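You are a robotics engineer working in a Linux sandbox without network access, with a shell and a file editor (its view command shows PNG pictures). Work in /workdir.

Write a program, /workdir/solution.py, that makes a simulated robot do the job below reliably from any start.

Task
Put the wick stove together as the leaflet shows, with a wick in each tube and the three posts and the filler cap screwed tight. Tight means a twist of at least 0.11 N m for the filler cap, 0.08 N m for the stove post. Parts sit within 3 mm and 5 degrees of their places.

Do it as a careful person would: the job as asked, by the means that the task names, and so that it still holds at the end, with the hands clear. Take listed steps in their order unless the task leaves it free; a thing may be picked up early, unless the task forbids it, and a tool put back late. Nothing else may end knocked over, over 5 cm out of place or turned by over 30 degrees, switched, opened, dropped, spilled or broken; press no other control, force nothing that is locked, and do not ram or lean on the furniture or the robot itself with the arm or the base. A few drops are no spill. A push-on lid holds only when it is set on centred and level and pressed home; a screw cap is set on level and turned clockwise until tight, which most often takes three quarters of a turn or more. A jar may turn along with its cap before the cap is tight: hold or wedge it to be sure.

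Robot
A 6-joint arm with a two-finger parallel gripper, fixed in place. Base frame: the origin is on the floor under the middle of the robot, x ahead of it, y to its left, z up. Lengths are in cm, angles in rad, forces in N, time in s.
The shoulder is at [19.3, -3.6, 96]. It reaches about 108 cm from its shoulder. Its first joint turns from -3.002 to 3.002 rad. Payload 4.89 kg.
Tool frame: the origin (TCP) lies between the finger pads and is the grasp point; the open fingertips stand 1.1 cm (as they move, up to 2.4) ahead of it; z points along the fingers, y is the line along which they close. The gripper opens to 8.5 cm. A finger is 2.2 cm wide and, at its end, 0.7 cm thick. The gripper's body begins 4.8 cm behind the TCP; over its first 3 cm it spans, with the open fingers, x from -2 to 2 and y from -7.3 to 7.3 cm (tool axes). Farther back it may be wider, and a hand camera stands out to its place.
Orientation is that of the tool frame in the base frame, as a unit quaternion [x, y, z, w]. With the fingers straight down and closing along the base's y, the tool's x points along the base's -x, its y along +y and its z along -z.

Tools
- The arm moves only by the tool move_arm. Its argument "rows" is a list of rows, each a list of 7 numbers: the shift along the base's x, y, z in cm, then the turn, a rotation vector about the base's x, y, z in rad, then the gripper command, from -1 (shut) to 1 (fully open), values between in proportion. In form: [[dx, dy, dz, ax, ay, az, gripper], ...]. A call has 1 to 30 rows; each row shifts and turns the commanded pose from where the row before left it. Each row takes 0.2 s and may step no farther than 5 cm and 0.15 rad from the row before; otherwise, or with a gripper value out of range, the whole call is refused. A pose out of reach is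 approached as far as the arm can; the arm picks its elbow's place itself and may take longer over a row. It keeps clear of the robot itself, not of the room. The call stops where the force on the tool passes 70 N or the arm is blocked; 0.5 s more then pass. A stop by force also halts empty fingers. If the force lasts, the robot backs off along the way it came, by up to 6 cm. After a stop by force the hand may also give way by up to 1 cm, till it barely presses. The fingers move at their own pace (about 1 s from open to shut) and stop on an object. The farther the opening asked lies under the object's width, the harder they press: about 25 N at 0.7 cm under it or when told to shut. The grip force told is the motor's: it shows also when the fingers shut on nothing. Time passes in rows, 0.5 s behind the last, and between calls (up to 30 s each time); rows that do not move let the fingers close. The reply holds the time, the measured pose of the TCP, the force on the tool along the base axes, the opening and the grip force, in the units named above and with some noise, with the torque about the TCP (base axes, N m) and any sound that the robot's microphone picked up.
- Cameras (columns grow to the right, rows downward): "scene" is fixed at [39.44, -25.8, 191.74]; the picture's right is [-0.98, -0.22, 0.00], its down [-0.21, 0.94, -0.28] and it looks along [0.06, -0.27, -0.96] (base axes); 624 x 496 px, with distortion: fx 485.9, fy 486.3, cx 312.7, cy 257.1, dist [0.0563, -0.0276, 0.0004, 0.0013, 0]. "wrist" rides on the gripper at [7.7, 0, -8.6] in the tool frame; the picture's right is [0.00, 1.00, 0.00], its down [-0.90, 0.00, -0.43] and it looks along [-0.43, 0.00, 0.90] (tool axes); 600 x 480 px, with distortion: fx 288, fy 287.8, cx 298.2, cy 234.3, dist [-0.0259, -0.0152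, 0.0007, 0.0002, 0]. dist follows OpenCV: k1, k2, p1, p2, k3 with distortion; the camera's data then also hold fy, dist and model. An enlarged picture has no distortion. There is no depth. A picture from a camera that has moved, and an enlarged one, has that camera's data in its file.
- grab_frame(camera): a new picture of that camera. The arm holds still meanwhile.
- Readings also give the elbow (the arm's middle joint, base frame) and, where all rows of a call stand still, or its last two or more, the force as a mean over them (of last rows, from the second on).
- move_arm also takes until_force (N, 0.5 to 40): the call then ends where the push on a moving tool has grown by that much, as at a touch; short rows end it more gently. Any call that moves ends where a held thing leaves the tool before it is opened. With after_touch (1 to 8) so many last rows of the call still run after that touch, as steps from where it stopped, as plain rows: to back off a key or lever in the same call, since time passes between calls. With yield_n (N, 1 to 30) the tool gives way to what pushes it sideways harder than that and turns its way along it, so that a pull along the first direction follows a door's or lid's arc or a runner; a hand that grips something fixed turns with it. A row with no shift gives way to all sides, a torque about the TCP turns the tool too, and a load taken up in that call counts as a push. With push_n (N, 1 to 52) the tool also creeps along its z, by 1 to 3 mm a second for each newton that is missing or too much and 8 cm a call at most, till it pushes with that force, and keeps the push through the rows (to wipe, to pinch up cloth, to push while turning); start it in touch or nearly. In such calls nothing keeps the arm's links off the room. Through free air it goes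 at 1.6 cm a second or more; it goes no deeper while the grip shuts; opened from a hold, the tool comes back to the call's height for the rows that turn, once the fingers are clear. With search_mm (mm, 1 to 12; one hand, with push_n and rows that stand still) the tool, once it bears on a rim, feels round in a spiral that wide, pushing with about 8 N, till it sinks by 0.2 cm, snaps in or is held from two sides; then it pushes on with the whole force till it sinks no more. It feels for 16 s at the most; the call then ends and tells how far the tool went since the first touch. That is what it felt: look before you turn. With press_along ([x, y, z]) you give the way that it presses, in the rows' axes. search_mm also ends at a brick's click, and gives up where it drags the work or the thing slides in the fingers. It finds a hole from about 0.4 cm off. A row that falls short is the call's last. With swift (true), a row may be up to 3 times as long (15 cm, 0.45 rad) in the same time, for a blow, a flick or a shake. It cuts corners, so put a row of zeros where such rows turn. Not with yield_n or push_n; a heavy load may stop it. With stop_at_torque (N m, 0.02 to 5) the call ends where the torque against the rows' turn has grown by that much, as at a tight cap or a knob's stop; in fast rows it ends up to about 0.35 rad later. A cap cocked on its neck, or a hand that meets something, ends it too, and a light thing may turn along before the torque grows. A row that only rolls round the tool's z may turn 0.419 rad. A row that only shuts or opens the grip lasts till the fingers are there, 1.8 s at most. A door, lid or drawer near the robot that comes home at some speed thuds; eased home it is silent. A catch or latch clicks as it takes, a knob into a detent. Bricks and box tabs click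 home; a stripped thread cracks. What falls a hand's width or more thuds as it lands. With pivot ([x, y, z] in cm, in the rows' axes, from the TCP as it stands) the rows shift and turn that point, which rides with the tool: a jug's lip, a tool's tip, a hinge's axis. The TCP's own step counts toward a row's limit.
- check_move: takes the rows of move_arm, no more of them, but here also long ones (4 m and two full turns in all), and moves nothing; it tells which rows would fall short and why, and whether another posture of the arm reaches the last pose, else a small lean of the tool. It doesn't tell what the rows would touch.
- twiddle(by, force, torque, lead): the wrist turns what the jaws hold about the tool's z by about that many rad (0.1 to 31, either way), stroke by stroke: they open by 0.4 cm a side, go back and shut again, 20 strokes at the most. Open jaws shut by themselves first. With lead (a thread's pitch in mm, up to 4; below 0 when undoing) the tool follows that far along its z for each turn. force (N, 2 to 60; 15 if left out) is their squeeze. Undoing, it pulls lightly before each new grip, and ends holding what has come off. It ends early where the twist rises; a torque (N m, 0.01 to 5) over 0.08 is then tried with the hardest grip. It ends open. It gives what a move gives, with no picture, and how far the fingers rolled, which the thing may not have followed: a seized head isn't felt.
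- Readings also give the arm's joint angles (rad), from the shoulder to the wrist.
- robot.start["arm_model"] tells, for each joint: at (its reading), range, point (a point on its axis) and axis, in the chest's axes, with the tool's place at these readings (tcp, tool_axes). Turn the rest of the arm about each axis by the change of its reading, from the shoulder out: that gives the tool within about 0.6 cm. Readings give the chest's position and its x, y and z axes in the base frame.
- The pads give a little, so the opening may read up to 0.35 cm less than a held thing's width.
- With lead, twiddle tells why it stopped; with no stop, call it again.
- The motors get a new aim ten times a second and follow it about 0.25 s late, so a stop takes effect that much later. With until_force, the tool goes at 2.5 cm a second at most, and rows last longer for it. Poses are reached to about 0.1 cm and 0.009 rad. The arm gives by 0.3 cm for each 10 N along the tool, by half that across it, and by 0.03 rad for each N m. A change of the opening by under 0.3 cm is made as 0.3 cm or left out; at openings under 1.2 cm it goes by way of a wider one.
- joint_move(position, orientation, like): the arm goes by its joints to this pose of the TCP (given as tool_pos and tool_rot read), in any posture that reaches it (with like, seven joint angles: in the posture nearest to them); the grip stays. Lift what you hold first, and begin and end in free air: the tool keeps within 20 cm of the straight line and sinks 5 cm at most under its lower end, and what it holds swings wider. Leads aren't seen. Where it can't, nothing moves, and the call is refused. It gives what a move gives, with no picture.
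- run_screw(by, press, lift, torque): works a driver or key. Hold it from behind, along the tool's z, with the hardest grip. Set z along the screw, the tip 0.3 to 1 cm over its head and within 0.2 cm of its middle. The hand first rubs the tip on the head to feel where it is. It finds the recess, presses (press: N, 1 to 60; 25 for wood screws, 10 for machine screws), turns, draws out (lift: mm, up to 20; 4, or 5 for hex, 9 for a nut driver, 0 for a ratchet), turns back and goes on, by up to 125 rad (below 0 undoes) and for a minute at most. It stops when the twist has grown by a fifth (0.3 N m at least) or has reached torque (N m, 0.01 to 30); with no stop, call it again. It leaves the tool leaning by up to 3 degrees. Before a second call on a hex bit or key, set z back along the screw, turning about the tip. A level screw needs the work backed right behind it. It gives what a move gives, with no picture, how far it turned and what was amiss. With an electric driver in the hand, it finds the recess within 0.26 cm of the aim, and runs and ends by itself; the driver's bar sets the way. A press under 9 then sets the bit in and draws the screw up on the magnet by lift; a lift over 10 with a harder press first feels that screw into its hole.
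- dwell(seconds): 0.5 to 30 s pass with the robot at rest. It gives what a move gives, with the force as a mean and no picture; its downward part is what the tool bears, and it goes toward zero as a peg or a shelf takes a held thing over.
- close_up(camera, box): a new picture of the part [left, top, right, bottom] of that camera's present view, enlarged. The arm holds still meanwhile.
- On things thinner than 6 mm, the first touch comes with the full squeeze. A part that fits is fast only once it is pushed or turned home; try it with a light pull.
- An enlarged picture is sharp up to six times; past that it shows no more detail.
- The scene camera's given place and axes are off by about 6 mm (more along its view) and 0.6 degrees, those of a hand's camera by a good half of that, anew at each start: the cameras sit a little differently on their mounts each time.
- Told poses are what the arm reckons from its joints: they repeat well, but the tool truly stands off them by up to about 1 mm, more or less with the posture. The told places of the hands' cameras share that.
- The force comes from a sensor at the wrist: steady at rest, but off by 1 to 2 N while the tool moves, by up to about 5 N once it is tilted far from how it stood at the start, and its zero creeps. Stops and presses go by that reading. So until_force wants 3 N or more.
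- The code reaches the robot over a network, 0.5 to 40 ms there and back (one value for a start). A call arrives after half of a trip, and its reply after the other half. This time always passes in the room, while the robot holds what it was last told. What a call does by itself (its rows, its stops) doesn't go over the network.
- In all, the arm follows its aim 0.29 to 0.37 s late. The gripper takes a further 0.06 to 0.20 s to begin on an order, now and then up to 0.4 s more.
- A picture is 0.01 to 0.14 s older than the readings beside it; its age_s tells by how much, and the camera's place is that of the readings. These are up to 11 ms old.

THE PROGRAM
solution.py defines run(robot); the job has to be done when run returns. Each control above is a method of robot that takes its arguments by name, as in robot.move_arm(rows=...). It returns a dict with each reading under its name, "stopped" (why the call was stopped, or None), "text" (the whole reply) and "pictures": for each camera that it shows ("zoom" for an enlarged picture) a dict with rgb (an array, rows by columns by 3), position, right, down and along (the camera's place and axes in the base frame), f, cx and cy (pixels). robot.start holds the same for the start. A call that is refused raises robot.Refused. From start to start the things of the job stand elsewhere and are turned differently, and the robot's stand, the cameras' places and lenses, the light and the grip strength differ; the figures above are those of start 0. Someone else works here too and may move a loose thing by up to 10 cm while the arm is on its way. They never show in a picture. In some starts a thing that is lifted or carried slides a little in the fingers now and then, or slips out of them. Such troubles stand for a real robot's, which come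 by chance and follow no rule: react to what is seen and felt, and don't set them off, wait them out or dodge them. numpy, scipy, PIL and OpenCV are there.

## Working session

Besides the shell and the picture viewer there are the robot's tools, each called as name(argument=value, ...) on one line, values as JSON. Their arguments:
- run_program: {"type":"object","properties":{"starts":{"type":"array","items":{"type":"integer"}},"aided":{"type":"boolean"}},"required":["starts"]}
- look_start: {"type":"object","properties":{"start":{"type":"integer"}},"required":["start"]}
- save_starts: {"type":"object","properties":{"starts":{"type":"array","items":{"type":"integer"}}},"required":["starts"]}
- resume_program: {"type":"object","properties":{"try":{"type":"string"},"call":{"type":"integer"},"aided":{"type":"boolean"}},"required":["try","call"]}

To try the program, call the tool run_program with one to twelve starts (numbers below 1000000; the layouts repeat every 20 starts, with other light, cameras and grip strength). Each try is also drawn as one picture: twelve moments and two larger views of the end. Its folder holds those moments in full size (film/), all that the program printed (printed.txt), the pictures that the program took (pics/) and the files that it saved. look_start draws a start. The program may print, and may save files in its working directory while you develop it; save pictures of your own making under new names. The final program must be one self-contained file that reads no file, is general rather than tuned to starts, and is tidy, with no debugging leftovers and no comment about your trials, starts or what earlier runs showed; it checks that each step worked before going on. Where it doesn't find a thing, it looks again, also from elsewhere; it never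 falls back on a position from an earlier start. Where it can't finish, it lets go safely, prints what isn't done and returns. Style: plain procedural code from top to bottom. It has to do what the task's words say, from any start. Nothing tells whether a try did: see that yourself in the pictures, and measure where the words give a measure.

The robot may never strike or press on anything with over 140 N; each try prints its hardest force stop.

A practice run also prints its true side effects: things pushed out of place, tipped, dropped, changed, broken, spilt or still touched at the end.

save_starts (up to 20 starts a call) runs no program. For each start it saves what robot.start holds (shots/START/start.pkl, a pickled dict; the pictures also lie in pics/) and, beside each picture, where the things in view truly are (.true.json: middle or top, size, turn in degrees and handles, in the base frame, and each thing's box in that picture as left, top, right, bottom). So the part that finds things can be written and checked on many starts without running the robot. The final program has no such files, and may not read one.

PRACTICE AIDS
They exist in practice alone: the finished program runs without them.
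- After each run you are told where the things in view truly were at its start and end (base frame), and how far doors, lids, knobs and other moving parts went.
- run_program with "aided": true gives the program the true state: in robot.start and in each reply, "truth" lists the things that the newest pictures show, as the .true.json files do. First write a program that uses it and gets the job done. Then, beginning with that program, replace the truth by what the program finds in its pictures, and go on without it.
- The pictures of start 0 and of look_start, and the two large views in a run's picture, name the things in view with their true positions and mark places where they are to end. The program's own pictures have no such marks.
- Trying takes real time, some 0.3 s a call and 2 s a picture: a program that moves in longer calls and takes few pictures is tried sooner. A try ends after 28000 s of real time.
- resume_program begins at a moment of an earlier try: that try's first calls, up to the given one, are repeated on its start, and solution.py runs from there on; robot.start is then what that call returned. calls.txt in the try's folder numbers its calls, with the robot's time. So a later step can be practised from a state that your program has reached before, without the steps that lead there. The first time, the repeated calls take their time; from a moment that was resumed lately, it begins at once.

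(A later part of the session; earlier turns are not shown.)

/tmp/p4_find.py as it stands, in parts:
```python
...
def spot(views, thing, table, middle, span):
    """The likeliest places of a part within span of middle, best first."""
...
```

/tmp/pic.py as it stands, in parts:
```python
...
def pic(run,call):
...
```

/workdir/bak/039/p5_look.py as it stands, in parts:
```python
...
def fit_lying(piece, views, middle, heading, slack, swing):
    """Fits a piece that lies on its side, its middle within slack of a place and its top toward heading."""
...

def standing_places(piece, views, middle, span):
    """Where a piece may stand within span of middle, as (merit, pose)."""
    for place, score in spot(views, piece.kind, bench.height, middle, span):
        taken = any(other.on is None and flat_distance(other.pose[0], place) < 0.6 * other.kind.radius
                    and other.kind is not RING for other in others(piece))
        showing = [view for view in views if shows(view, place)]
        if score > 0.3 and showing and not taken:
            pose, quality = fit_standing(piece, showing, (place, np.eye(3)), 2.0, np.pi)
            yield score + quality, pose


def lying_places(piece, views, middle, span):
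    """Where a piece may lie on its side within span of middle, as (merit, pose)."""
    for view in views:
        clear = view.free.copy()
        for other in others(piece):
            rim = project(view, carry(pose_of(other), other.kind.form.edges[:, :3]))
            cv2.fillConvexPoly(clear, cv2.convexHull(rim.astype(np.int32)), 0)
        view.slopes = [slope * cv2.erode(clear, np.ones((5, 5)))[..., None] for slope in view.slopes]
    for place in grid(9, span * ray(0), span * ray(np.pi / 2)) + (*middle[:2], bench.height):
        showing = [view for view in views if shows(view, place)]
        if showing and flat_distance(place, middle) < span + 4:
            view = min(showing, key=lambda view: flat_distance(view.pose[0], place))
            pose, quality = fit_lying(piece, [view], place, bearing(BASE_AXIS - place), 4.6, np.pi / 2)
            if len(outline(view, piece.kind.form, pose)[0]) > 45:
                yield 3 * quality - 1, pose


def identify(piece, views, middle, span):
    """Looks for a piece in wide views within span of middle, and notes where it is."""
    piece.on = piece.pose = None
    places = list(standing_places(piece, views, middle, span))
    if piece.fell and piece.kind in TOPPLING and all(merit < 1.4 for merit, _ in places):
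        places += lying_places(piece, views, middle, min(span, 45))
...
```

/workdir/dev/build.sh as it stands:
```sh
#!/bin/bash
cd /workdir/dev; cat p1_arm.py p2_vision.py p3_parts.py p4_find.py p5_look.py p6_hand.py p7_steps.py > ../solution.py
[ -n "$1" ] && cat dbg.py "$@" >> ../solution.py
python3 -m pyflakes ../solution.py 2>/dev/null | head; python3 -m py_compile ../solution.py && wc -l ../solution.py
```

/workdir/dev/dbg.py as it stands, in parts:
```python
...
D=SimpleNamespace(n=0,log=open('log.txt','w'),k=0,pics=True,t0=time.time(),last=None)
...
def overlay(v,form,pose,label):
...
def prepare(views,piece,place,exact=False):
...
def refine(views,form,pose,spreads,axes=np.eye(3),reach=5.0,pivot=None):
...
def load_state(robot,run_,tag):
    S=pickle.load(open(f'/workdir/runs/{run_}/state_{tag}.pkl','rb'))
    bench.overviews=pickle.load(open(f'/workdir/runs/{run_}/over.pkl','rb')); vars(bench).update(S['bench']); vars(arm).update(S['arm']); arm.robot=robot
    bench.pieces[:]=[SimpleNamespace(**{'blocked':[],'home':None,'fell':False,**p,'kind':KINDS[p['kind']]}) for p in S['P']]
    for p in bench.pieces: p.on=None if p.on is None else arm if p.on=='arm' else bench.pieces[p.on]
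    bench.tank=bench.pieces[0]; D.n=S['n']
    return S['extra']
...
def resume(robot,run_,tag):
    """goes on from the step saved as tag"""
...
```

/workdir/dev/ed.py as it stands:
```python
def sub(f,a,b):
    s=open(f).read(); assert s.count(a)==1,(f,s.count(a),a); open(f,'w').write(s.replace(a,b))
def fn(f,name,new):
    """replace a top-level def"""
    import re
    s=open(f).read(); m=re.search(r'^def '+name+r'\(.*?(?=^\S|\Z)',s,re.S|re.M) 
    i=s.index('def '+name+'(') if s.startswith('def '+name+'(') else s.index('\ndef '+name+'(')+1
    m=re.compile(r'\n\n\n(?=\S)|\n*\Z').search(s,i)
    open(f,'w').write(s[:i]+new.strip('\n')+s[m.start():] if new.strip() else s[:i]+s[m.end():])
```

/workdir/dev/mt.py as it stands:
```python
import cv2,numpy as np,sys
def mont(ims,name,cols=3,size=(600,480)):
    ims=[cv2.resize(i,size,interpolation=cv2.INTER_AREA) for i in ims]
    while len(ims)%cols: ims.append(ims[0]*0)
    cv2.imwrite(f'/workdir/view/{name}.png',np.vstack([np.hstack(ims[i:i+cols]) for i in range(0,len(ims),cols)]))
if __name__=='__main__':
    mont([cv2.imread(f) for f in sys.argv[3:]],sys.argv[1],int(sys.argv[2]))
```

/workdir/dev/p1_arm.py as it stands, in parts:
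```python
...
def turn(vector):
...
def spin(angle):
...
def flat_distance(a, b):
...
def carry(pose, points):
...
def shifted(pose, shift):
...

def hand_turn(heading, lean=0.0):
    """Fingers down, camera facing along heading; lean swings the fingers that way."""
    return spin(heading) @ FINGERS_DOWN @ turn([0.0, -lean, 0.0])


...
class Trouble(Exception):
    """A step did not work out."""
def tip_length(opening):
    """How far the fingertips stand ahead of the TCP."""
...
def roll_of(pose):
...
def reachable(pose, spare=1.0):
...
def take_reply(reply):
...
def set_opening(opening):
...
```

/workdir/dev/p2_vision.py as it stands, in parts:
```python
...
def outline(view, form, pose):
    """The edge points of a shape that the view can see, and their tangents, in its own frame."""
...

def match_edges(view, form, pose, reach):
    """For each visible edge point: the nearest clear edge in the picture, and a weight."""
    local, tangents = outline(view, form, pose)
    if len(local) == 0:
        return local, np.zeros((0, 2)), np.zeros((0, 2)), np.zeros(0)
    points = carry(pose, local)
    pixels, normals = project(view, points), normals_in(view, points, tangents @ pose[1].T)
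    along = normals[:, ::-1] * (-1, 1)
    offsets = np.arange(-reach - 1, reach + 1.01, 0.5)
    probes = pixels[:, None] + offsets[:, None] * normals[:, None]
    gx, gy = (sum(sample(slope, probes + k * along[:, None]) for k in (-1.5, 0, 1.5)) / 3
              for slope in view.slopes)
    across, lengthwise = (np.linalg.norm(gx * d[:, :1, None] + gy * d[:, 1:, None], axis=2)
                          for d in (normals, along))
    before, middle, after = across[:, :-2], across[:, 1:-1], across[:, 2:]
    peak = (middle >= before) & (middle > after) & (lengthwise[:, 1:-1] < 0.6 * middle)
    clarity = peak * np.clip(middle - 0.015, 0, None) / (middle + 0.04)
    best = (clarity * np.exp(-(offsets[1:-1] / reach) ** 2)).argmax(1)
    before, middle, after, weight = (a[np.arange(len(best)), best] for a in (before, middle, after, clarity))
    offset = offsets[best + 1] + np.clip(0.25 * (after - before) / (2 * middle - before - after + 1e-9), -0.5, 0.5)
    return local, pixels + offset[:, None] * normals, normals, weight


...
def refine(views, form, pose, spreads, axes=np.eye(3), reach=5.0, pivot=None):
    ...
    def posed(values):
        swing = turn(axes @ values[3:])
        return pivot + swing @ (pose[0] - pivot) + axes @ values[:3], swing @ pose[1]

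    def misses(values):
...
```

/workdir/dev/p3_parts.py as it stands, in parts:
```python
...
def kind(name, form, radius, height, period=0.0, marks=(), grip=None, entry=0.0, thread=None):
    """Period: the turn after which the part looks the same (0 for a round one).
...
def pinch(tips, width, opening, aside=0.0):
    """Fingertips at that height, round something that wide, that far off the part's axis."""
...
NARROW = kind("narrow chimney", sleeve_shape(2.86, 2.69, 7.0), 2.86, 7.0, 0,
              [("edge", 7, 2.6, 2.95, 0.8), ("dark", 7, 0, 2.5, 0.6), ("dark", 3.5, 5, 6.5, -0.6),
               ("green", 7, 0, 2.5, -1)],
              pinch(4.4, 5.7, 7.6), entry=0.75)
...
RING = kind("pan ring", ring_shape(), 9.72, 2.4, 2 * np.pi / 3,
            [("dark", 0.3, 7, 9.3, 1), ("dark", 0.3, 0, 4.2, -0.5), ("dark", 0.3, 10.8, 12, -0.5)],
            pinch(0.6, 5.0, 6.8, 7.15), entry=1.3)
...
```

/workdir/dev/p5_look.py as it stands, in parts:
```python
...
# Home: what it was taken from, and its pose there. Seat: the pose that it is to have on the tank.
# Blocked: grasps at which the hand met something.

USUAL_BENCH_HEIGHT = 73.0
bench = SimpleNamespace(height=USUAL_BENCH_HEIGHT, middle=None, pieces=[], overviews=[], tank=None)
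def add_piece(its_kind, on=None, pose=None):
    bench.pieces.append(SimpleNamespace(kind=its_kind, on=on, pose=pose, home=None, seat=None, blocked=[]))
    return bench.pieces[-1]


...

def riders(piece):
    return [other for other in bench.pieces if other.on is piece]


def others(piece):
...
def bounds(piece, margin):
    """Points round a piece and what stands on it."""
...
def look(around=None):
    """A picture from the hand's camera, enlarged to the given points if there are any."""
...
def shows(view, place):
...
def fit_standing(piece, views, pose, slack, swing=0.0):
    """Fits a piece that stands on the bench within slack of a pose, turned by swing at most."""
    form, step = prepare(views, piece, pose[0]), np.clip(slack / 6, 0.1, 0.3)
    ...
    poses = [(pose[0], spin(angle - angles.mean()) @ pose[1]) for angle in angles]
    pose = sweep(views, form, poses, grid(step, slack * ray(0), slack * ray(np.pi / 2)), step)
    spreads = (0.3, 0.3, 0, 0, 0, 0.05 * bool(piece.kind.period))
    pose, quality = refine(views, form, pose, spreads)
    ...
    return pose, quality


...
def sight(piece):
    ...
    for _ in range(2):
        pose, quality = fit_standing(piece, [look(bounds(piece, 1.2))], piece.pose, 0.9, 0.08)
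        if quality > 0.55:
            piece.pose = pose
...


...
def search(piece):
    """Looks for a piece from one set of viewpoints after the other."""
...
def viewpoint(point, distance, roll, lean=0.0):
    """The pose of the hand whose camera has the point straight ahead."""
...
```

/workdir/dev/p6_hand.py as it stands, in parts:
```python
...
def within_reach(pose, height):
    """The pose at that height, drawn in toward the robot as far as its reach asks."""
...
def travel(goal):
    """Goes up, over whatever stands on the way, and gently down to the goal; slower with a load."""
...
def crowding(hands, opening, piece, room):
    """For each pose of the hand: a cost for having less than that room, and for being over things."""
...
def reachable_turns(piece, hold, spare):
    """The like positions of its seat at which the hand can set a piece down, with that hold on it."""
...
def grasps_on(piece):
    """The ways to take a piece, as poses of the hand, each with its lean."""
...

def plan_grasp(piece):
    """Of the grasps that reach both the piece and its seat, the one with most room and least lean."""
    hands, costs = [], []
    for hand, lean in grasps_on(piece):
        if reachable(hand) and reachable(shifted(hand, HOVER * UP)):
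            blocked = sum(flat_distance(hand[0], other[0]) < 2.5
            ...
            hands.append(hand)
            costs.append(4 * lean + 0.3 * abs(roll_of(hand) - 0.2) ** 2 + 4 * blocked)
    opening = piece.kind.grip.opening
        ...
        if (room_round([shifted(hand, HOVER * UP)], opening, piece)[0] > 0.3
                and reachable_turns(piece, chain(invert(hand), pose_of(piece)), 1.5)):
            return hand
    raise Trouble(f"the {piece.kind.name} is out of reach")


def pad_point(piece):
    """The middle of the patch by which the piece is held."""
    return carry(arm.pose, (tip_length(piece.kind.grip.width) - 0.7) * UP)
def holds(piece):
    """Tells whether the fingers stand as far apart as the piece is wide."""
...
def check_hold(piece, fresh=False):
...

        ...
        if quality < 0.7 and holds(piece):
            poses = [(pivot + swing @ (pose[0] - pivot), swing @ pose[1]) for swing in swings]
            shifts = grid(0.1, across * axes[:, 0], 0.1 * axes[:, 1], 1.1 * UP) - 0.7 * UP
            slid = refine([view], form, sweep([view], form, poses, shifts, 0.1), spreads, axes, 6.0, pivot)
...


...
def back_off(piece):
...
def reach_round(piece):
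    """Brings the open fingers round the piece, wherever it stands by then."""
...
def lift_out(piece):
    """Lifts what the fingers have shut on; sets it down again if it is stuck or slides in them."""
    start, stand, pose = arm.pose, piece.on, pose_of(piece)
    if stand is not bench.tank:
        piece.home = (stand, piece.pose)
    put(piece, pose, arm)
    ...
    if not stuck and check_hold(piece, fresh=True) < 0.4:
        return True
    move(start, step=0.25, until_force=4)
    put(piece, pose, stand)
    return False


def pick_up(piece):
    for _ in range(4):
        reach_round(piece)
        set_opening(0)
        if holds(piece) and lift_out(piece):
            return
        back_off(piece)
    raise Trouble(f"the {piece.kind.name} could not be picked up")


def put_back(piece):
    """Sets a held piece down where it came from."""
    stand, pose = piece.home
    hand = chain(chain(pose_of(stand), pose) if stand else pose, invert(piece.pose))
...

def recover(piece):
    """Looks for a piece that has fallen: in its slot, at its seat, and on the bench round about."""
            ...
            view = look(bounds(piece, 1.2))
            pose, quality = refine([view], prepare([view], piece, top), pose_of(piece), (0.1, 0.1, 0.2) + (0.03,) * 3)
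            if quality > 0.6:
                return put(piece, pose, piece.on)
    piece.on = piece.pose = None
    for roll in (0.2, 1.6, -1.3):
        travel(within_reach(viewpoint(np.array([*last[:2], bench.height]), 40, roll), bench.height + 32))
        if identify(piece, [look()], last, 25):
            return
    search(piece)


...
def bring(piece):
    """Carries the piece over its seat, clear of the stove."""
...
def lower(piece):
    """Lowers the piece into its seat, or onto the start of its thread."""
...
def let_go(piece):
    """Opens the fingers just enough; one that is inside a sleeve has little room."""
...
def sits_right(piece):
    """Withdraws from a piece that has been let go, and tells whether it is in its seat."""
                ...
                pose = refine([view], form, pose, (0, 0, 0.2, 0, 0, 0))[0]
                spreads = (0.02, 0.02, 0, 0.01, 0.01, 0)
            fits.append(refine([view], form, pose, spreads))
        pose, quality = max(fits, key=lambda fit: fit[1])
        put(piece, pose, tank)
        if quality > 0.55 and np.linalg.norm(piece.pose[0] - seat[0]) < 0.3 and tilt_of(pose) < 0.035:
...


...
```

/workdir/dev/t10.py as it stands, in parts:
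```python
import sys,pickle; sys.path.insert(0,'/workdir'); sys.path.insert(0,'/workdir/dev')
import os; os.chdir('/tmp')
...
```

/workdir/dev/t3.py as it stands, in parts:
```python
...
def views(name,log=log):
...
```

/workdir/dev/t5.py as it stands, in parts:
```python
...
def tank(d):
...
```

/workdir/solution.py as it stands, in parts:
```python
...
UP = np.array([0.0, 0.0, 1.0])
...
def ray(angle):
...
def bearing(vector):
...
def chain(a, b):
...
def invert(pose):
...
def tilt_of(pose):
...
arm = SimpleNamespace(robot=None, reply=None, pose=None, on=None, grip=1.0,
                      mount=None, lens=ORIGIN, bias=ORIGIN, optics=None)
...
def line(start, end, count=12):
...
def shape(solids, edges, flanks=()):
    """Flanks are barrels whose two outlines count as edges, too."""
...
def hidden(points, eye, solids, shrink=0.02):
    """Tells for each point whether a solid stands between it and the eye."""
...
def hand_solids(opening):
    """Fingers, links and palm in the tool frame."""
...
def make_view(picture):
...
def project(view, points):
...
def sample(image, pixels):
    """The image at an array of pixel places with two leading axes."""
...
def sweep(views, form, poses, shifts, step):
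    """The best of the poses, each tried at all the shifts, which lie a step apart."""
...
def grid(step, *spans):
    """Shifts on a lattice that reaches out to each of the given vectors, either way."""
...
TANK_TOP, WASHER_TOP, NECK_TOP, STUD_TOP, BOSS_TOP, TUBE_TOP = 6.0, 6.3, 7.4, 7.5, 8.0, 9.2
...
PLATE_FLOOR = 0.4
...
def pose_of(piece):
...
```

```bash
cd /workdir; cat dev/ids.py; python3 dev/ids.py 040 2>&1 | tail -30; python3 dev/ids.py 042 2>&1 | tail -30
```

```text
import sys,glob,re,collections,numpy as np
good=collections.defaultdict(list); bad=collections.defaultdict(list)
for d in sorted(sum([glob.glob(f'/workdir/runs/{a}*') for a in sys.argv[1:]],[])):
    fits=[]
    for l in open(d+'/log.txt'):
        m=re.search(r'^\[(\d+)\].*fit_standing (.*) q=(\S+) n=(\d+) \[(.*?)\]',l)
        if m: fits.append((m.group(1),m.group(2),float(m.group(3)),np.array(m.group(5).split(),float)))
        m=re.search(r'^\[(\d+)\] IDENTIFY (.*) \(array\(\[(.*?)\]',l)
        if m:
            p=np.array(m.group(3).split(','),float)
            if d.endswith('040_start31') and int(m.group(1))>320: continue
            for n,k,q,pos in fits:
                if n==m.group(1) and k==m.group(2): (good if np.linalg.norm(pos-p)<.5 else bad)[k].append(q)
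            fits=[]
for k in good: print(k,len(good[k]),np.round(np.sort(good[k])[:4],2),'false',len(bad[k]),np.round(np.sort(bad[k])[-4:],2))
tank 12 [0.45 0.46 0.53 0.53] false 12 [0.24 0.25 0.25 0.26]
filler cap 13 [0.91 0.91 0.91 0.91] false 0 []
flame spreader 13 [0.82 0.83 0.84 0.85] false 11 [0.36 0.36 0.36 0.36]
green jacket 13 [0.83 0.87 0.9  0.9 ] false 22 [0.48 0.48 0.5  0.54]
pan ring 12 [0.84 0.84 0.85 0.86] false 10 [0.45 0.45 0.45 0.47]
burner plate 13 [0.58 0.61 0.62 0.63] false 36 [0.34 0.34 0.39 0.4 ]
middle chimney 13 [0.72 0.73 0.73 0.73] false 36 [0.44 0.45 0.45 0.51]
narrow chimney 17 [0.24 0.25 0.74 0.76] false 43 [0.52 0.52 0.62 0.63]
wick block 12 [0.73 0.76 0.76 0.77] false 16 [0.38 0.47 0.49 0.49]
post block 12 [0.66 0.66 0.68 0.7 ] false 14 [0.44 0.45 0.45 0.49]
tank 12 [0.4  0.41 0.42 0.48] false 12 [0.26 0.28 0.29 0.29]
filler cap 13 [0.9  0.9  0.93 0.95] false 0 []
flame spreader 15 [0.78 0.79 0.8  0.81] false 11 [0.35 0.35 0.38 0.38]
green jacket 15 [0.35 0.56 0.81 0.84] false 18 [0.48 0.5  0.53 0.57]
pan ring 14 [0.78 0.81 0.82 0.84] false 14 [0.45 0.46 0.46 0.49]
burner plate 13 [0.53 0.57 0.59 0.61] false 36 [0.35 0.37 0.37 0.44]
middle chimney 13 [0.63 0.64 0.64 0.67] false 33 [0.4  0.41 0.44 0.5 ]
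narrow chimney 14 [0.43 0.68 0.72 0.73] false 32 [0.49 0.56 0.6  0.72]
wick block 12 [0.73 0.74 0.74 0.74] false 20 [0.49 0.5  0.51 0.52]
post block 12 [0.63 0.65 0.68 0.68] false 16 [0.45 0.47 0.48 0.49]
```

```bash
cd /workdir/dev; cat > /tmp/e.py <<'EOF'
import sys; sys.path.insert(0,'/workdir/dev')
from ed import *
sub('p5_look.py','''# Blocked: grasps at which the hand met something.
''','''# Blocked: grasps at which the hand met something. Doubts: places where it was taken to be, in vain.
''')
sub('p5_look.py','''    bench.pieces.append(SimpleNamespace(kind=its_kind, on=on, pose=pose, home=None, seat=None, blocked=[]))
''','''    bench.pieces.append(SimpleNamespace(kind=its_kind, on=on, pose=pose, home=None, seat=None,
                                        blocked=[], doubts=[]))
''')
fn('p5_look.py','identify','''
def is_taken(place, piece):
    """Tells whether another piece stands where this one would."""
    return any(other.on is None and other.kind is not RING
               and flat_distance(other.pose[0], place) < (1.0 if other is bench.tank else 0.6) * other.kind.radius
               for other in others(piece))


def identify(piece, views, middle, span):
    """Looks for a piece in wide views within span of middle, and notes where it stands."""
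    piece.on, piece.pose, best = None, None, 0.9
    for place, score in spot(views, piece.kind, bench.height, middle, span):
        showing = [view for view in views if shows(view, place)]
        if score > 0.3 and showing and not is_taken(place, piece):
            pose, quality = fit_standing(piece, showing, (place, np.eye(3)), 2.0, np.pi)
            merit = score + quality - 0.2 * sum(flat_distance(pose[0], doubt) < 2 for doubt in piece.doubts)
            if merit > best:
                piece.pose, best = pose, merit
    return piece.pose is not None
''')
sub('p5_look.py','''            return True
        if not identify(piece, [look()], piece.pose[0], 14):
''','''            return True
        piece.doubts.append(piece.pose[0])
        if not identify(piece, [look()], piece.pose[0], 14):
''')
sub('p6_hand.py','''            return hand
    raise Trouble(f"the {piece.kind.name} is out of reach")
''','''            return hand
    if piece.on is None:
        piece.doubts += 2 * [piece.pose[0]]
        piece.pose = None
    raise Trouble(f"the {piece.kind.name} is out of reach")
''')
sub('dbg.py',"{'blocked':[],","{'blocked':[],'doubts':[],")
EOF
python3 /tmp/e.py; cat pic.py; ls ../runs/042_start39/pics | tail -24 | tr '\n' ' '; grep -n "" ../runs/042_start39/calls.txt | tail -30 | cut -c1-120 | head -20
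```

```text
import glob,re
def pic(run,call):
    calls=[int(l.split()[0]) for l in open(f'/workdir/runs/{run}/calls.txt') if re.search('close_up|grab_frame',l)]
    F=[f for f in sorted(glob.glob(f'/workdir/runs/{run}/pics/*.png'),key=lambda f:int(f.split('/')[-1].split('_')[0])) if '/000_' not in f]
    return F[calls.index(call)] if len(F)==len(calls) else (len(F),len(calls))
493_zoom.json 493_zoom.png 497_zoom.json 497_zoom.png 499_wrist.json 499_wrist.png 501_wrist.json 501_wrist.png 503_zoom.json 503_zoom.png 506_zoom.json 506_zoom.png 507_wrist.json 507_wrist.png 510_wrist.json 510_wrist.png 512_wrist.json 512_wrist.png 514_wrist.json 514_wrist.png 516_zoom.json 516_zoom.png 518_zoom.json 518_zoom.png 449:449 716.0 s move_arm
450:450 717.4 s move_arm
451:451 719.8 s move_arm
452:452 719.8 s close_up
453:453 721.3 s move_arm
454:454 722.7 s move_arm
455:455 725.9 s move_arm
456:456 725.9 s close_up
457:457 727.0 s move_arm
458:458 727.0 s grab_frame
459:459 729.9 s move_arm
460:460 729.9 s grab_frame
461:461 732.9 s move_arm
462:462 732.9 s close_up
463:463 735.0 s move_arm
464:464 740.6 s move_arm
465:465 740.6 s close_up
466:466 740.6 s grab_frame
467:467 742.5 s move_arm
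468:468 745.2 s move_arm
```

```bash
cd /workdir; dev/build.sh; cat > /tmp/t.py <<'EOF'
import sys,json,pickle,os
sys.path.insert(0,'/workdir/dev'); os.chdir('/tmp')
exec(open('/workdir/solution.py').read()); exec(open('/workdir/dev/dbg.py').read())
from pic import pic
D.pics=False
run_='042_start39'
load_state(None,run_,'s3')
j=bench.pieces[3]; j.seat=((BOSS_TOP+PLATE_FLOOR)*UP,np.eye(3))
ims=[]
for call,tp in((436,[55.795,-46.344,72.844]),(439,[55.781,-46.306,72.838])):
    f=pic(run_,call); c=json.load(open(f[:-4]+'.json')); c['rgb']=cv2.imread(f)[...,::-1]
    v=make_view(c); v.pose=chain(v.told,arm.lens); v.hand=(chain(v.told,invert(arm.mount)),hand_solids(0.75))
    bench.tank.pose=(np.array(tp),bench.tank.pose[1]); j.on=bench.tank; j.pose=j.seat
    form=prepare([v],j,pose_of(j)[0]); pose=pose_of(j)
    for st in (0,0.06,0.1):
        s=sweep([v],form,[pose],grid(st,0.3*ray(0),0.3*ray(np.pi/2)),st) if st else pose
        p,q=refine([v],form,s,(0.1,0.1,0.1,0.02,0.02,0.01)); print(call,st,s[0]-pose[0],p[0]-pose[0],round(q,2),tilt_of(p))
        if st<.1: ims.append(overlay(v,form,p,f'{q:.2f}'))
from mt import mont
mont(ims,'a',2)
EOF
python3 /tmp/t.py
```

```text
1425 ../solution.py
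436 0 [0. 0. 0.] [-0.053  0.022  0.005] 0.54 0.007868787882512497
436 0.06 [0.   0.18 0.  ] [-0.004  0.189  0.014] 0.88 0.0009661564012288435
436 0.1 [0.  0.2 0. ] [-0.004  0.19   0.014] 0.88 0.000980533378392698
439 0 [0. 0. 0.] [-0.031 -0.019  0.03 ] 0.51 0.0011046506465894146
439 0.06 [0.   0.18 0.  ] [0.023 0.175 0.006] 0.95 0.0016503755625791798
439 0.1 [0.  0.2 0. ] [0.023 0.176 0.006] 0.95 0.0016722393389908287
```

```bash
cd /workdir/dev; cat > /tmp/e.py <<'EOF'
import sys; sys.path.insert(0,'/workdir/dev')
from ed import *
sub('p2_vision.py','''def match_edges(''','''def level_sweep(views, form, poses, slack, step):
    """The best of the poses, each tried within slack of its place at the same height."""
    return sweep(views, form, poses, grid(step, slack * ray(0), slack * ray(np.pi / 2)), step)


def match_edges(''')
sub('p5_look.py','''    pose = sweep(views, form, poses, grid(step, slack * ray(0), slack * ray(np.pi / 2)), step)
''','''    pose = level_sweep(views, form, poses, slack, step)
''')
sub('p6_hand.py','''                spreads = (0.02, 0.02, 0, 0.01, 0.01, 0)
''','''                spreads = (0.02, 0.02, 0, 0.01, 0.01, 0)
            else:
                pose = level_sweep([view], form, [pose], 0.3, 0.06)
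''')
sub('p6_hand.py','''            pose, quality = refine([view], prepare([view], piece, top), pose_of(piece), (0.1, 0.1, 0.2) + (0.03,) * 3)
''','''            form = prepare([view], piece, top)
            pose = level_sweep([view], form, [pose_of(piece)], 0.3, 0.06)
            pose, quality = refine([view], form, pose, (0.1, 0.1, 0.2) + (0.03,) * 3)
''')
EOF
python3 /tmp/e.py
cat > e50.py <<'EOF'
NARROW.grip=pinch(4.7,0.35,2.0,2.66)
def run(robot):
    p=robot.start['tool_pos']
    for run_ in ('042_start49','040_start31','040_start21'):
        S=pickle.load(open(f'/workdir/runs/{run_}/state_s7.pkl','rb'))
        if np.linalg.norm(np.array(S['arm']['reply']['tool_pos'])-p)<.3: break
    left=resume(robot,run_,'s7'); n=left[0]
    try:
        pick_up(n); bring(n); print('no slip'); lower(n); let_go(n); print(sits_right(n))
    except Trouble as t:
        take_reply(arm.robot.dwell(seconds=2)); print(arm.pose[0], n.home[1][0]); look()
EOF
./build.sh e50.py
```

```text
1534 ../solution.py
```

resume_program(try="042_start49", call=317)

```text
start 49: the program ran to its end; ended at 575 s after 13 calls; force stops 0; side effects: stove inner on the floor; picture: runs/044_start49/film.png
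truly, at the start (base frame, cm): stove tank middle [58.8, -58.6, 77.6], turned -132.0 degrees; burner plate middle [80.2, -46.9, 74.4], turned -128.0 degrees; stiff wick middle [73.1, -32.0, 76.3], turned -143.0 degrees; stiff wick middle [70.3, -34.2, 76.3], turned -143.0 degrees; stiff wick middle [67.4, -36.4, 76.3], turned -143.0 degrees; stiff wick middle [64.5, -38.6, 76.3], turned -143.0 degrees; stiff wick middle [75.4, -35.0, 76.3], turned -143.0 degrees; stiff wick middle [72.6, -37.2, 76.3], turned -143.0 degrees; stiff wick middle [69.7, -39.4, 76.3], turned -143.0 degrees; stiff wick middle [66.8, -41.6, 76.3], turned -143.0 degrees; narrow chimney middle [78.4, -24.4, 76.5], turned 145.0 degrees; middle chimney middle [44.3, -73.9, 77.4], turned -150.0 degrees; green jacket middle [39.4, -93.4, 78.3], turned -103.0 degrees; flame spreader middle [26.5, -83.9, 74.5], turned -132.0 degrees; pan ring middle [94.2, -33.4, 74.2], turned -41.0 degrees; filler cap middle [33.8, -61.8, 73.8], turned 39.0 degrees
truly, at the end (base frame, cm): stove tank middle [58.8, -58.6, 77.6], turned -132.0 degrees; burner plate middle [58.8, -58.6, 82.4], turned 137.0 degrees; stiff wick middle [60.4, -61.9, 81.8], turned -177.0 degrees; narrow chimney middle [8.1, 52.5, 3.0], turned -137.0 degrees; middle chimney middle [44.3, -73.9, 77.4], turned -150.0 degrees; green jacket middle [39.4, -93.4, 78.3], turned -103.0 degrees; flame spreader middle [26.5, -83.9, 74.5], turned -132.0 degrees; pan ring middle [94.2, -33.4, 74.2], turned -41.0 degrees; filler cap middle [52.9, -53.2, 80.1], turned 30.0 degrees; stove post middle [39.3, -64.9, 80.9], turned -135.0 degrees; stove post middle [35.8, -68.4, 80.9], turned -135.0 degrees; stove post middle [32.2, -72.0, 80.9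], turned -135.0 degrees; wick block middle [70.0, -36.8, 74.3], turned -143.0 degrees; folded small t-shirt middle [105.4, -11.0, 76.1], turned -134.0 degrees; folded small t-shirt middle [105.5, -10.7, 74.0], turned -136.0 degrees
[328] the narrow chimney has slipped out of the fingers
[ 77.116 -22.1    88.051] [ 78.477 -24.414  72.835]
```

resume_program(try="040_start31", call=309)

```text
start 31: the program ran to its end; ended at 511 s after 13 calls; force stops 0; side effects: none; picture: runs/045_start31/film.png
truly, at the start (base frame, cm): stove tank middle [55.0, -55.2, 77.6], turned -139.0 degrees; burner plate middle [71.4, -42.2, 74.4], turned -130.0 degrees; stiff wick middle [63.9, -26.7, 76.3], turned -134.0 degrees; stiff wick middle [61.4, -29.3, 76.3], turned -134.0 degrees; stiff wick middle [58.8, -31.9, 76.3], turned -134.0 degrees; stiff wick middle [56.3, -34.5, 76.3], turned -134.0 degrees; stiff wick middle [66.6, -29.4, 76.3], turned -134.0 degrees; stiff wick middle [64.1, -32.0, 76.3], turned -134.0 degrees; stiff wick middle [61.6, -34.5, 76.3], turned -134.0 degrees; stiff wick middle [59.0, -37.1, 76.3], turned -134.0 degrees; narrow chimney middle [69.8, -18.5, 76.5], turned 56.0 degrees; middle chimney middle [43.0, -69.5, 77.4], turned 112.0 degrees; green jacket middle [43.3, -91.7, 78.3], turned -38.0 degrees; flame spreader middle [24.8, -82.0, 74.5], turned 33.0 degrees; pan ring middle [86.6, -28.7, 74.2], turned -118.0 degrees; filler cap middle [50.4, -37.2, 73.8], turned 73.0 degrees
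truly, at the end (base frame, cm): stove tank middle [54.9, -55.2, 77.6], turned -140.0 degrees; burner plate middle [54.9, -55.3, 82.4], turned -50.0 degrees; stiff wick middle [53.8, -51.7, 81.8], turned -170.0 degrees; stiff wick middle [58.5, -54.1, 81.8], turned -125.0 degrees; stiff wick middle [56.1, -58.8, 81.8], turned 160.0 degrees; stiff wick middle [51.4, -56.4, 81.8], turned 146.0 degrees; stiff wick middle [56.6, -52.0, 81.8], turned 160.0 degrees; stiff wick middle [58.2, -56.9, 81.8], turned -140.0 degrees; stiff wick middle [53.3, -58.5, 81.8], turned -156.0 degrees; stiff wick middle [51.7, -53.5, 81.8], turned -109.0 degrees; narrow chimney middle [75.3, -28.1, 75.9], turned 171.0 degrees; middle chimney middle [43.0, -69.5, 77.4], turned 112.0 degrees; green jacket middle [43.3, -91.7, 78.3], turned -38.0 degrees; flame spreader middle [24.8, -82.0, 74.5], turned 33.0 degrees; pan ring middle [86.6, -28.7, 74.2], turned -118.0 degrees; filler cap middle [49.8, -49.1, 80.1], turned -166.0 degrees
[320] the narrow chimney has slipped out of the fingers
[ 68.385 -20.95   89.369] [ 69.727 -18.632  72.787]
```

```bash
cd /workdir; dev/build.sh; cat > /tmp/t.py <<'EOF'
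import sys,json,pickle,os
sys.path.insert(0,'/workdir/dev'); os.chdir('/tmp')
exec(open('/workdir/solution.py').read()); exec(open('/workdir/dev/dbg.py').read())
from pic import pic
D.pics=False
run_='042_start49'
load_state(None,run_,'s7')
ims=[]
for call,tp in((321,[78.487,-24.41,72.835]),(328,[78.459,-24.47,76.762])):
    f=pic(run_,call); c=json.load(open(f[:-4]+'.json')); c['rgb']=cv2.imread(f)[...,::-1]
    v=make_view(c); v.pose=chain(v.told,arm.lens)
    a0=bearing(v.pose[0]-tp)
    for r,off in((2.86,0),(2.69,np.pi)):
        A,Z=np.meshgrid(a0+off+np.linspace(-1.2,1.2,500),np.linspace(7.5,-.5,560))
        P=np.dstack([r*np.cos(A),r*np.sin(A),Z])+tp
        im=sample(v.rgb,project(v,P)); im=(im*110/np.median(im)).clip(0,255).astype(np.uint8)[...,::-1].copy()
        for z in range(8): y=int((7.5-z)*70); cv2.line(im,(0,y),(25,y),(0,255,255),1); cv2.putText(im,str(z),(28,y+5),0,.5,(0,255,255),1)
        ims.append(im)
cv2.imwrite('/workdir/view/a.png',np.hstack(ims[:3]))
EOF
python3 /tmp/t.py; python3 - <<'EOF'
import json,glob
f=sorted(glob.glob('/workdir/shots/*/pics/*scene.true.json'))[0]
d=json.load(open(f)); 
for t in (d if isinstance(d,list) else d.get('things',d)):
    if 'narrow' in str(t): print(t)
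EOF
```

```text
1434 ../solution.py
{'name': 'narrow chimney', 'centre': [64.5, -25.6, 76.5], 'size': [5.7, 5.7, 7.0], 'yaw': -162.0, 'tilt': 0, 'foot_top_z': [73.0, 80.0], 'box': [190, 366, 221, 393]}
```

View /workdir/view/a.png

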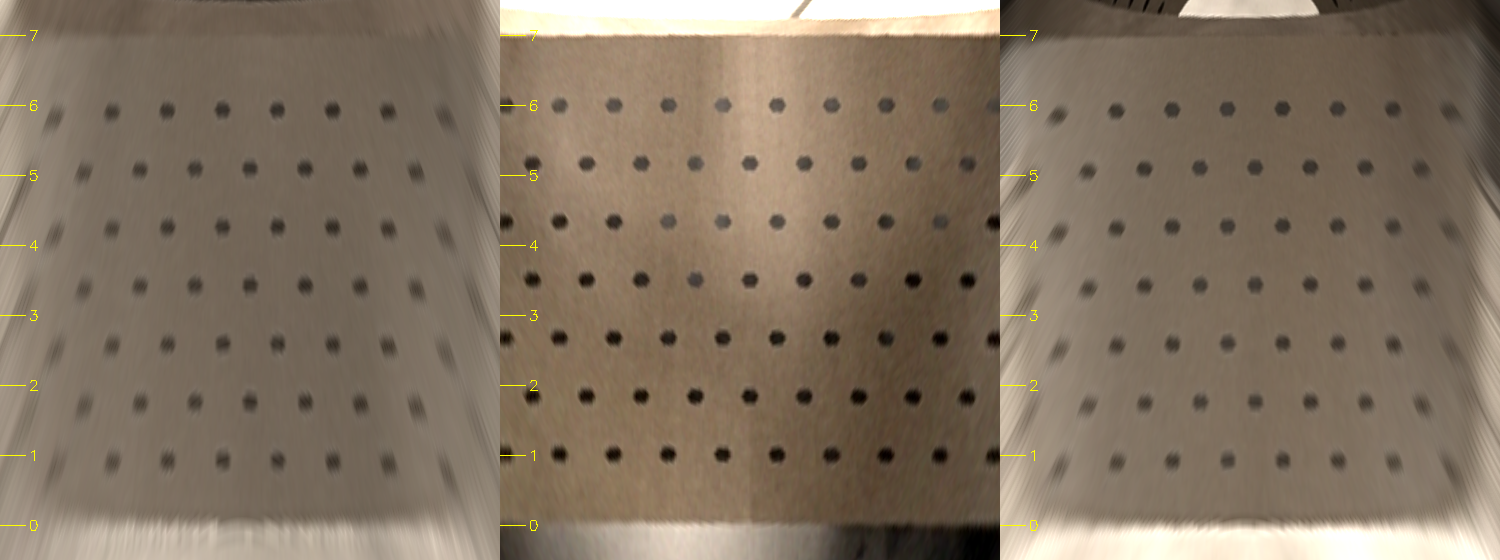

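```bash
cd /workdir/dev; cat > /tmp/e.py <<'EOF'
import sys; sys.path.insert(0,'/workdir/dev')
from ed import *
sub('p1_arm.py','''def hand_turn(''','''def lies(pose):
    return tilt_of(pose) > 1.0


def swung(pose, rotation, pivot):
    return pivot + rotation @ (pose[0] - pivot), rotation @ pose[1]


def hand_turn(''')
sub('p2_vision.py','''        swing = turn(axes @ values[3:])
        return pivot + swing @ (pose[0] - pivot) + axes @ values[:3], swing @ pose[1]
''','''        return shifted(swung(pose, turn(axes @ values[3:]), pivot), axes @ values[:3])
''')
sub('p6_hand.py','''            poses = [(pivot + swing @ (pose[0] - pivot), swing @ pose[1]) for swing in swings]
''','''            poses = [swung(pose, swing, pivot) for swing in swings]
''')
sub('p5_look.py','''# Blocked: grasps at which the hand met something. Doubts: places where it was taken to be, in vain.
''','''# Blocked: grasps at which the hand met something. Doubts: places where it was taken to be, in vain.
# Fell: the place on the bench above which it left the fingers.
''')
sub('p5_look.py','blocked=[], doubts=[]))','blocked=[], doubts=[], fell=None))')
sub('p5_look.py','''def riders(piece):''','''def middle_of(piece, pose):
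    return carry(pose, piece.kind.height / 2 * UP)


def riders(piece):''')
fn('p5_look.py','identify','''
def standing_places(piece, views, middle, span):
    """Where a piece may stand within span of middle: poses, each with its merit."""
    for place, score in spot(views, piece.kind, bench.height, middle, span):
        showing = [view for view in views if shows(view, place)]
        if score > 0.3 and showing and not is_taken(place, piece):
            pose, quality = fit_standing(piece, showing, (place, np.eye(3)), 2.0, np.pi)
            yield pose, score + quality


def lying_places(piece, views):
    """Where a tube may lie on its side, round the place where it fell: poses, each with its merit."""
    for place in piece.fell + grid(8, 24 * ray(0), 24 * ray(np.pi / 2)):
        showing = [view for view in views if shows(view, place)]
        if showing and flat_distance(place, piece.fell) < 26:
            foot = place + piece.kind.radius * UP - piece.kind.height / 2 * ray(0)
            pose, quality = fit_lying(piece, showing, (foot, turn([0, np.pi / 2, 0])), 4.2, np.pi / 2)
            if all(len(outline(view, piece.kind.form, pose)[0]) > 80 for view in showing):
                yield pose, 4 * quality - 1.3


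def identify(piece, views, middle, span):
    """Looks for a piece in wide views within span of middle, and notes where it is."""
    piece.on, piece.pose, best = None, None, 0.9
    places = list(standing_places(piece, views, middle, span))
    if piece.kind is NARROW and piece.fell is not None:
        places += lying_places(piece, views)
    for pose, merit in places:
        merit -= 0.2 * sum(flat_distance(pose[0], doubt) < 2 for doubt in piece.doubts)
        if merit > best:
            piece.pose, best = pose, merit
    return piece.pose is not None
''')
sub('p5_look.py','''def is_taken(''','''def fit_lying(piece, views, pose, slack, swing):
    """The same for a tube on its side, which may rest on the edge of something flat."""
    middle, step = middle_of(piece, pose), np.clip(slack / 6, 0.1, 0.4)
    form = prepare(views, piece, middle)
    angles = np.linspace(-swing, swing, 2 * int(swing * piece.kind.radius / (1.2 * step)) + 3)
    pose = level_sweep(views, form, [swung(pose, spin(angle), middle) for angle in angles], slack, step)
    return refine(views, form, pose, (0.3, 0.3, 0.05, 0.01, 0.01, 0.05), pivot=middle_of(piece, pose))


def is_taken(''')
sub('p5_look.py','''        pose, quality = fit_standing(piece, [look(bounds(piece, 1.2))], piece.pose, 0.9, 0.08)
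''','''        fit = fit_lying if lies(piece.pose) else fit_standing
        pose, quality = fit(piece, [look(bounds(piece, 1.2))], piece.pose, 0.9, 0.08)
''')
sub('p6_hand.py','''def plan_grasp(piece):
    """Of the grasps that reach both the piece and its seat, the one with most room and least lean."""
    hands, costs = [], []
    for hand, lean in grasps_on(piece):
''','''def grasps_on_lying(piece):
    """The ways to take a tube that lies on its side, leaning so far that it can be stood up."""
    pose = pose_of(piece)
    for heading in bearing(pose[1][:, 2]) + np.array([0, np.pi]):
        for lean in (-0.95, 0.62):
            rotation = hand_turn(heading, lean)
            reach = tip_length(piece.kind.grip.width) - 1.2
            yield (middle_of(piece, pose) - reach * rotation[:, 2], rotation), lean


def plan_grasp(piece):
    """Of the grasps that reach both the piece and its seat, the one with most room and least lean."""
    hands, costs, lying = [], [], lies(pose_of(piece))
    for hand, lean in grasps_on_lying(piece) if lying else grasps_on(piece):
''')
sub('p6_hand.py','''costs.append(4 * lean + 0.3''','''costs.append(4 * abs(lean) + 0.3''')
sub('p6_hand.py','''                and reachable_turns(piece, chain(invert(hand), pose_of(piece)), 1.5)):
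''','''                and (lying or reachable_turns(piece, chain(invert(hand), pose_of(piece)), 1.5))):
''')
sub('p6_hand.py','''    if stand is not bench.tank:
        piece.home''','''    if stand is not bench.tank and not lies(pose):
        piece.home''')
fn('p6_hand.py','pick_up','''
def pick_up(piece):
    for _ in range(5):
        reach_round(piece)
        set_opening(0)
        if not (holds(piece) and lift_out(piece)):
            back_off(piece)
        elif lies(pose_of(piece)):
            stand_up(piece)
        else:
            return
    raise Trouble(f"the {piece.kind.name} could not be picked up")
''')
sub('p6_hand.py','''def recover(piece):''','''def stand_up(piece):
    """Stands a tube that was taken lying where it came from; its two ends are alike."""
    if piece.pose[1][2, 2] > 0:
        piece.pose = chain(piece.pose, (piece.kind.height * UP, turn([np.pi, 0, 0])))
    poses = [(piece.home[1][0], spin(k * np.pi / 12)) for k in range(24)]
    hands = [chain(pose, invert(piece.pose)) for pose in poses]
    costs = [0.3 * abs(roll_of(hand) - 0.2) ** 2 + 100 * (not reachable(hand)) for hand in hands]
    piece.home = (None, poses[np.argmin(costs + crowding(hands, piece.kind.grip.opening, piece, 2.5))])
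    put_back(piece)


def recover(piece):''')
sub('p6_hand.py','''    piece.on = piece.pose = None
    for roll in (0.2, 1.6, -1.3):
        travel(within_reach(viewpoint(np.array([*last[:2], bench.height]), 40, roll), bench.height + 32))
        if identify(piece, [look()], last, 25):
            return
    search(piece)
''','''    piece.on, piece.pose, piece.fell, views = None, None, np.array([*last[:2], bench.height]), []
    for roll in (0.2, 1.6, -1.3):
        travel(within_reach(viewpoint(piece.fell, 40, roll), bench.height + 32))
        views.append(look())
    if not identify(piece, views, piece.fell, 25):
        search(piece)
''')
sub('dbg.py',"'fell':False,**p,","**p,'fell':None,")
EOF
python3 /tmp/e.py; cd ..; dev/build.sh; grep -n "TROUBLE\|IDENTIFY narrow" runs/040_start31/log.txt | head; grep -n "grab_frame" runs/040_start31/calls.txt | sed -n '4,14p' | tr '\n' ';'; grep -n "grab_frame" runs/045_start31/calls.txt | tail -1;  cat runs/045_start31/pics/*wrist.json | head -c 600; ls runs/045_start31/pics runs/043_start49/pics
```

```text
1500 ../solution.py
42:[32] IDENTIFY narrow chimney (array([ 69.784, -18.612,  72.787]), np.float64(0.0))
282:[322] TROUBLE the narrow chimney has slipped out of the fingers
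287:[325] IDENTIFY narrow chimney (array([ 78.789, -20.903,  72.787]), np.float64(0.0))
294:[331] IDENTIFY narrow chimney False
298:[338] IDENTIFY narrow chimney (array([ 77.785, -66.675,  72.787]), np.float64(0.0))
305:[342] IDENTIFY narrow chimney (array([ 77.872, -66.885,  72.787]), np.float64(0.0))
310:[344] IDENTIFY narrow chimney (array([ 77.882, -66.883,  72.787]), np.float64(0.0))
317:[349] IDENTIFY narrow chimney (array([ 77.861, -66.896,  72.787]), np.float64(0.0))
322:[351] IDENTIFY narrow chimney (array([ 77.861, -66.89 ,  72.787]), np.float64(0.0))
329:[356] IDENTIFY narrow chimney (array([ 77.849, -66.857,  72.787]), np.float64(0.0))
325:325 514.5 s grab_frame;331:331 528.3 s grab_frame;334:334 532.6 s grab_frame;336:336 534.8 s grab_frame;338:338 536.9 s grab_frame;342:342 547.9 s grab_frame;344:344 548.1 s grab_frame;349:349 558.1 s grab_frame;351:351 558.3 s grab_frame;356:356 568.2 s grab_frame;358:358 568.4 s grab_frame;322:322 511.4 s grab_frame
{"position": [61.77, -17.08, 97.92], "right": [0.5045, 0.8634, 0.0011], "down": [0.7788, -0.4556, 0.4312], "along": [0.3728, -0.2165, -0.9023], "f": 288.0, "cx": 298.2, "cy": 234.3, "fy": 287.8, "dist": [-0.0259, -0.0152, 0.0007, 0.0002, 0], "model": "radial", "age_s": 0.052}runs/043_start49/pics:
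364_zoom.json
364_zoom.png
368_wrist.json
368_wrist.png

runs/045_start31/pics:
343_zoom.json
343_zoom.png
347_zoom.json
347_zoom.png
353_zoom.json
353_zoom.png
356_wrist.json
356_wrist.png
```

```bash
cd /workdir; cat > /tmp/t.py <<'EOF'
import sys,json,pickle,os,time
sys.path.insert(0,'/workdir/dev'); os.chdir('/tmp')
exec(open('/workdir/solution.py').read()); exec(open('/workdir/dev/dbg.py').read())
from pic import pic
from mt import mont
D.pics=False
def view(f,w=8.5):
    c=json.load(open(f[:-4]+'.json')); c['rgb']=cv2.imread(f)[...,::-1]
    v=make_view(c); v.pose=chain(v.told,arm.lens); v.hand=(chain(v.told,invert(arm.mount)),hand_solids(w))
    size=np.array([600,480]); coarse = np.dstack(np.meshgrid(*[np.arange(2, length, 4.0) for length in size]))
    rays = np.dstack([(coarse - v.centre) / v.focal, np.ones(coarse.shape[:2])])
    covered = hidden(carry(arm.mount, 40 * rays.reshape(-1, 3)), arm.mount[0], v.hand[1])
    covered = cv2.dilate(covered.reshape(coarse.shape[:2]).astype(np.float32), np.ones((5, 5)))
    v.free = cv2.resize(1 - covered, tuple(size)); return v
ims=[]
for run_,files in(('042_start49',[pic('042_start49',c) for c in(332,334,336)]),('040_start31',[pic('040_start31',325)]),('040_start31',['/workdir/runs/045_start31/pics/356_wrist.png']),('042_start49',['/workdir/runs/043_start49/pics/368_wrist.png']),('042_start49',[pic('042_start49',c) for c in(338,340,342)])):
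    load_state(None,run_,'s7'); n=bench.pieces[7]; n.fell=n.pose[0]; n.pose=None
    V=[view(f) for f in files]; t=time.time()
    L=sorted(lying_places(n,V),key=lambda x:-x[1]); S=sorted(standing_places(n,V,n.fell,25),key=lambda x:-x[1])
    print(run_,len(V),'%.0fs'%(time.time()-t),'lying',[(middle_of(n,p).round(1).tolist(),round(m,2)) for p,m in L[:4]],'standing',[(p[0][:2].round(1).tolist(),round(m,2)) for p,m in S[:2]])
    if L: prepare(V,n,L[0][0][0]); ims.append(overlay(V[0],NARROW.form,L[0][0],''))
mont(ims,'a',3)
EOF
python3 /tmp/t.py
```

```text
042_start49 3 29s lying [([83.1, -30.3, 75.5], 2.3), ([83.1, -30.3, 75.5], 2.3), ([82.1, -4.7, 75.7], 0.84), ([82.1, -4.7, 75.7], 0.83)] standing []
040_start31 1 7s lying [([68.9, -3.8, 75.7], 1.76), ([83.3, -22.3, 75.6], 1.65), ([79.2, -21.0, 75.6], 1.61), ([57.5, -1.7, 75.6], 1.61)] standing [([78.8, -20.9], np.float64(0.98)), ([74.6, -19.8], np.float64(0.94))]
040_start31 1 4s lying [([58.3, -14.5, 75.7], 1.93), ([67.2, -5.0, 75.6], 1.73), ([89.5, -30.4, 75.6], 1.56), ([94.2, -31.0, 75.7], 1.12)] standing [([72.6, -28.2], np.float64(0.77)), ([63.7, -27.1], np.float64(0.76))]
042_start49 1 5s lying [([81.9, -20.9, 75.7], 2.13), ([81.9, -20.9, 75.7], 2.13), ([66.7, -20.6, 75.7], 1.85), ([83.0, -3.6, 75.7], 1.73)] standing [([79.2, -21.6], np.float64(0.89)), ([72.8, -32.4], np.float64(0.74))]
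042_start49 3 14s lying [([83.0, -30.3, 75.6], 2.09), ([83.0, -30.3, 75.6], 2.09), ([82.3, 2.4, 75.7], 1.83), ([66.1, -39.2, 75.7], 1.74)] standing [([88.6, -38.1], np.float64(0.66)), ([87.2, -29.2], np.float64(0.61))]
```

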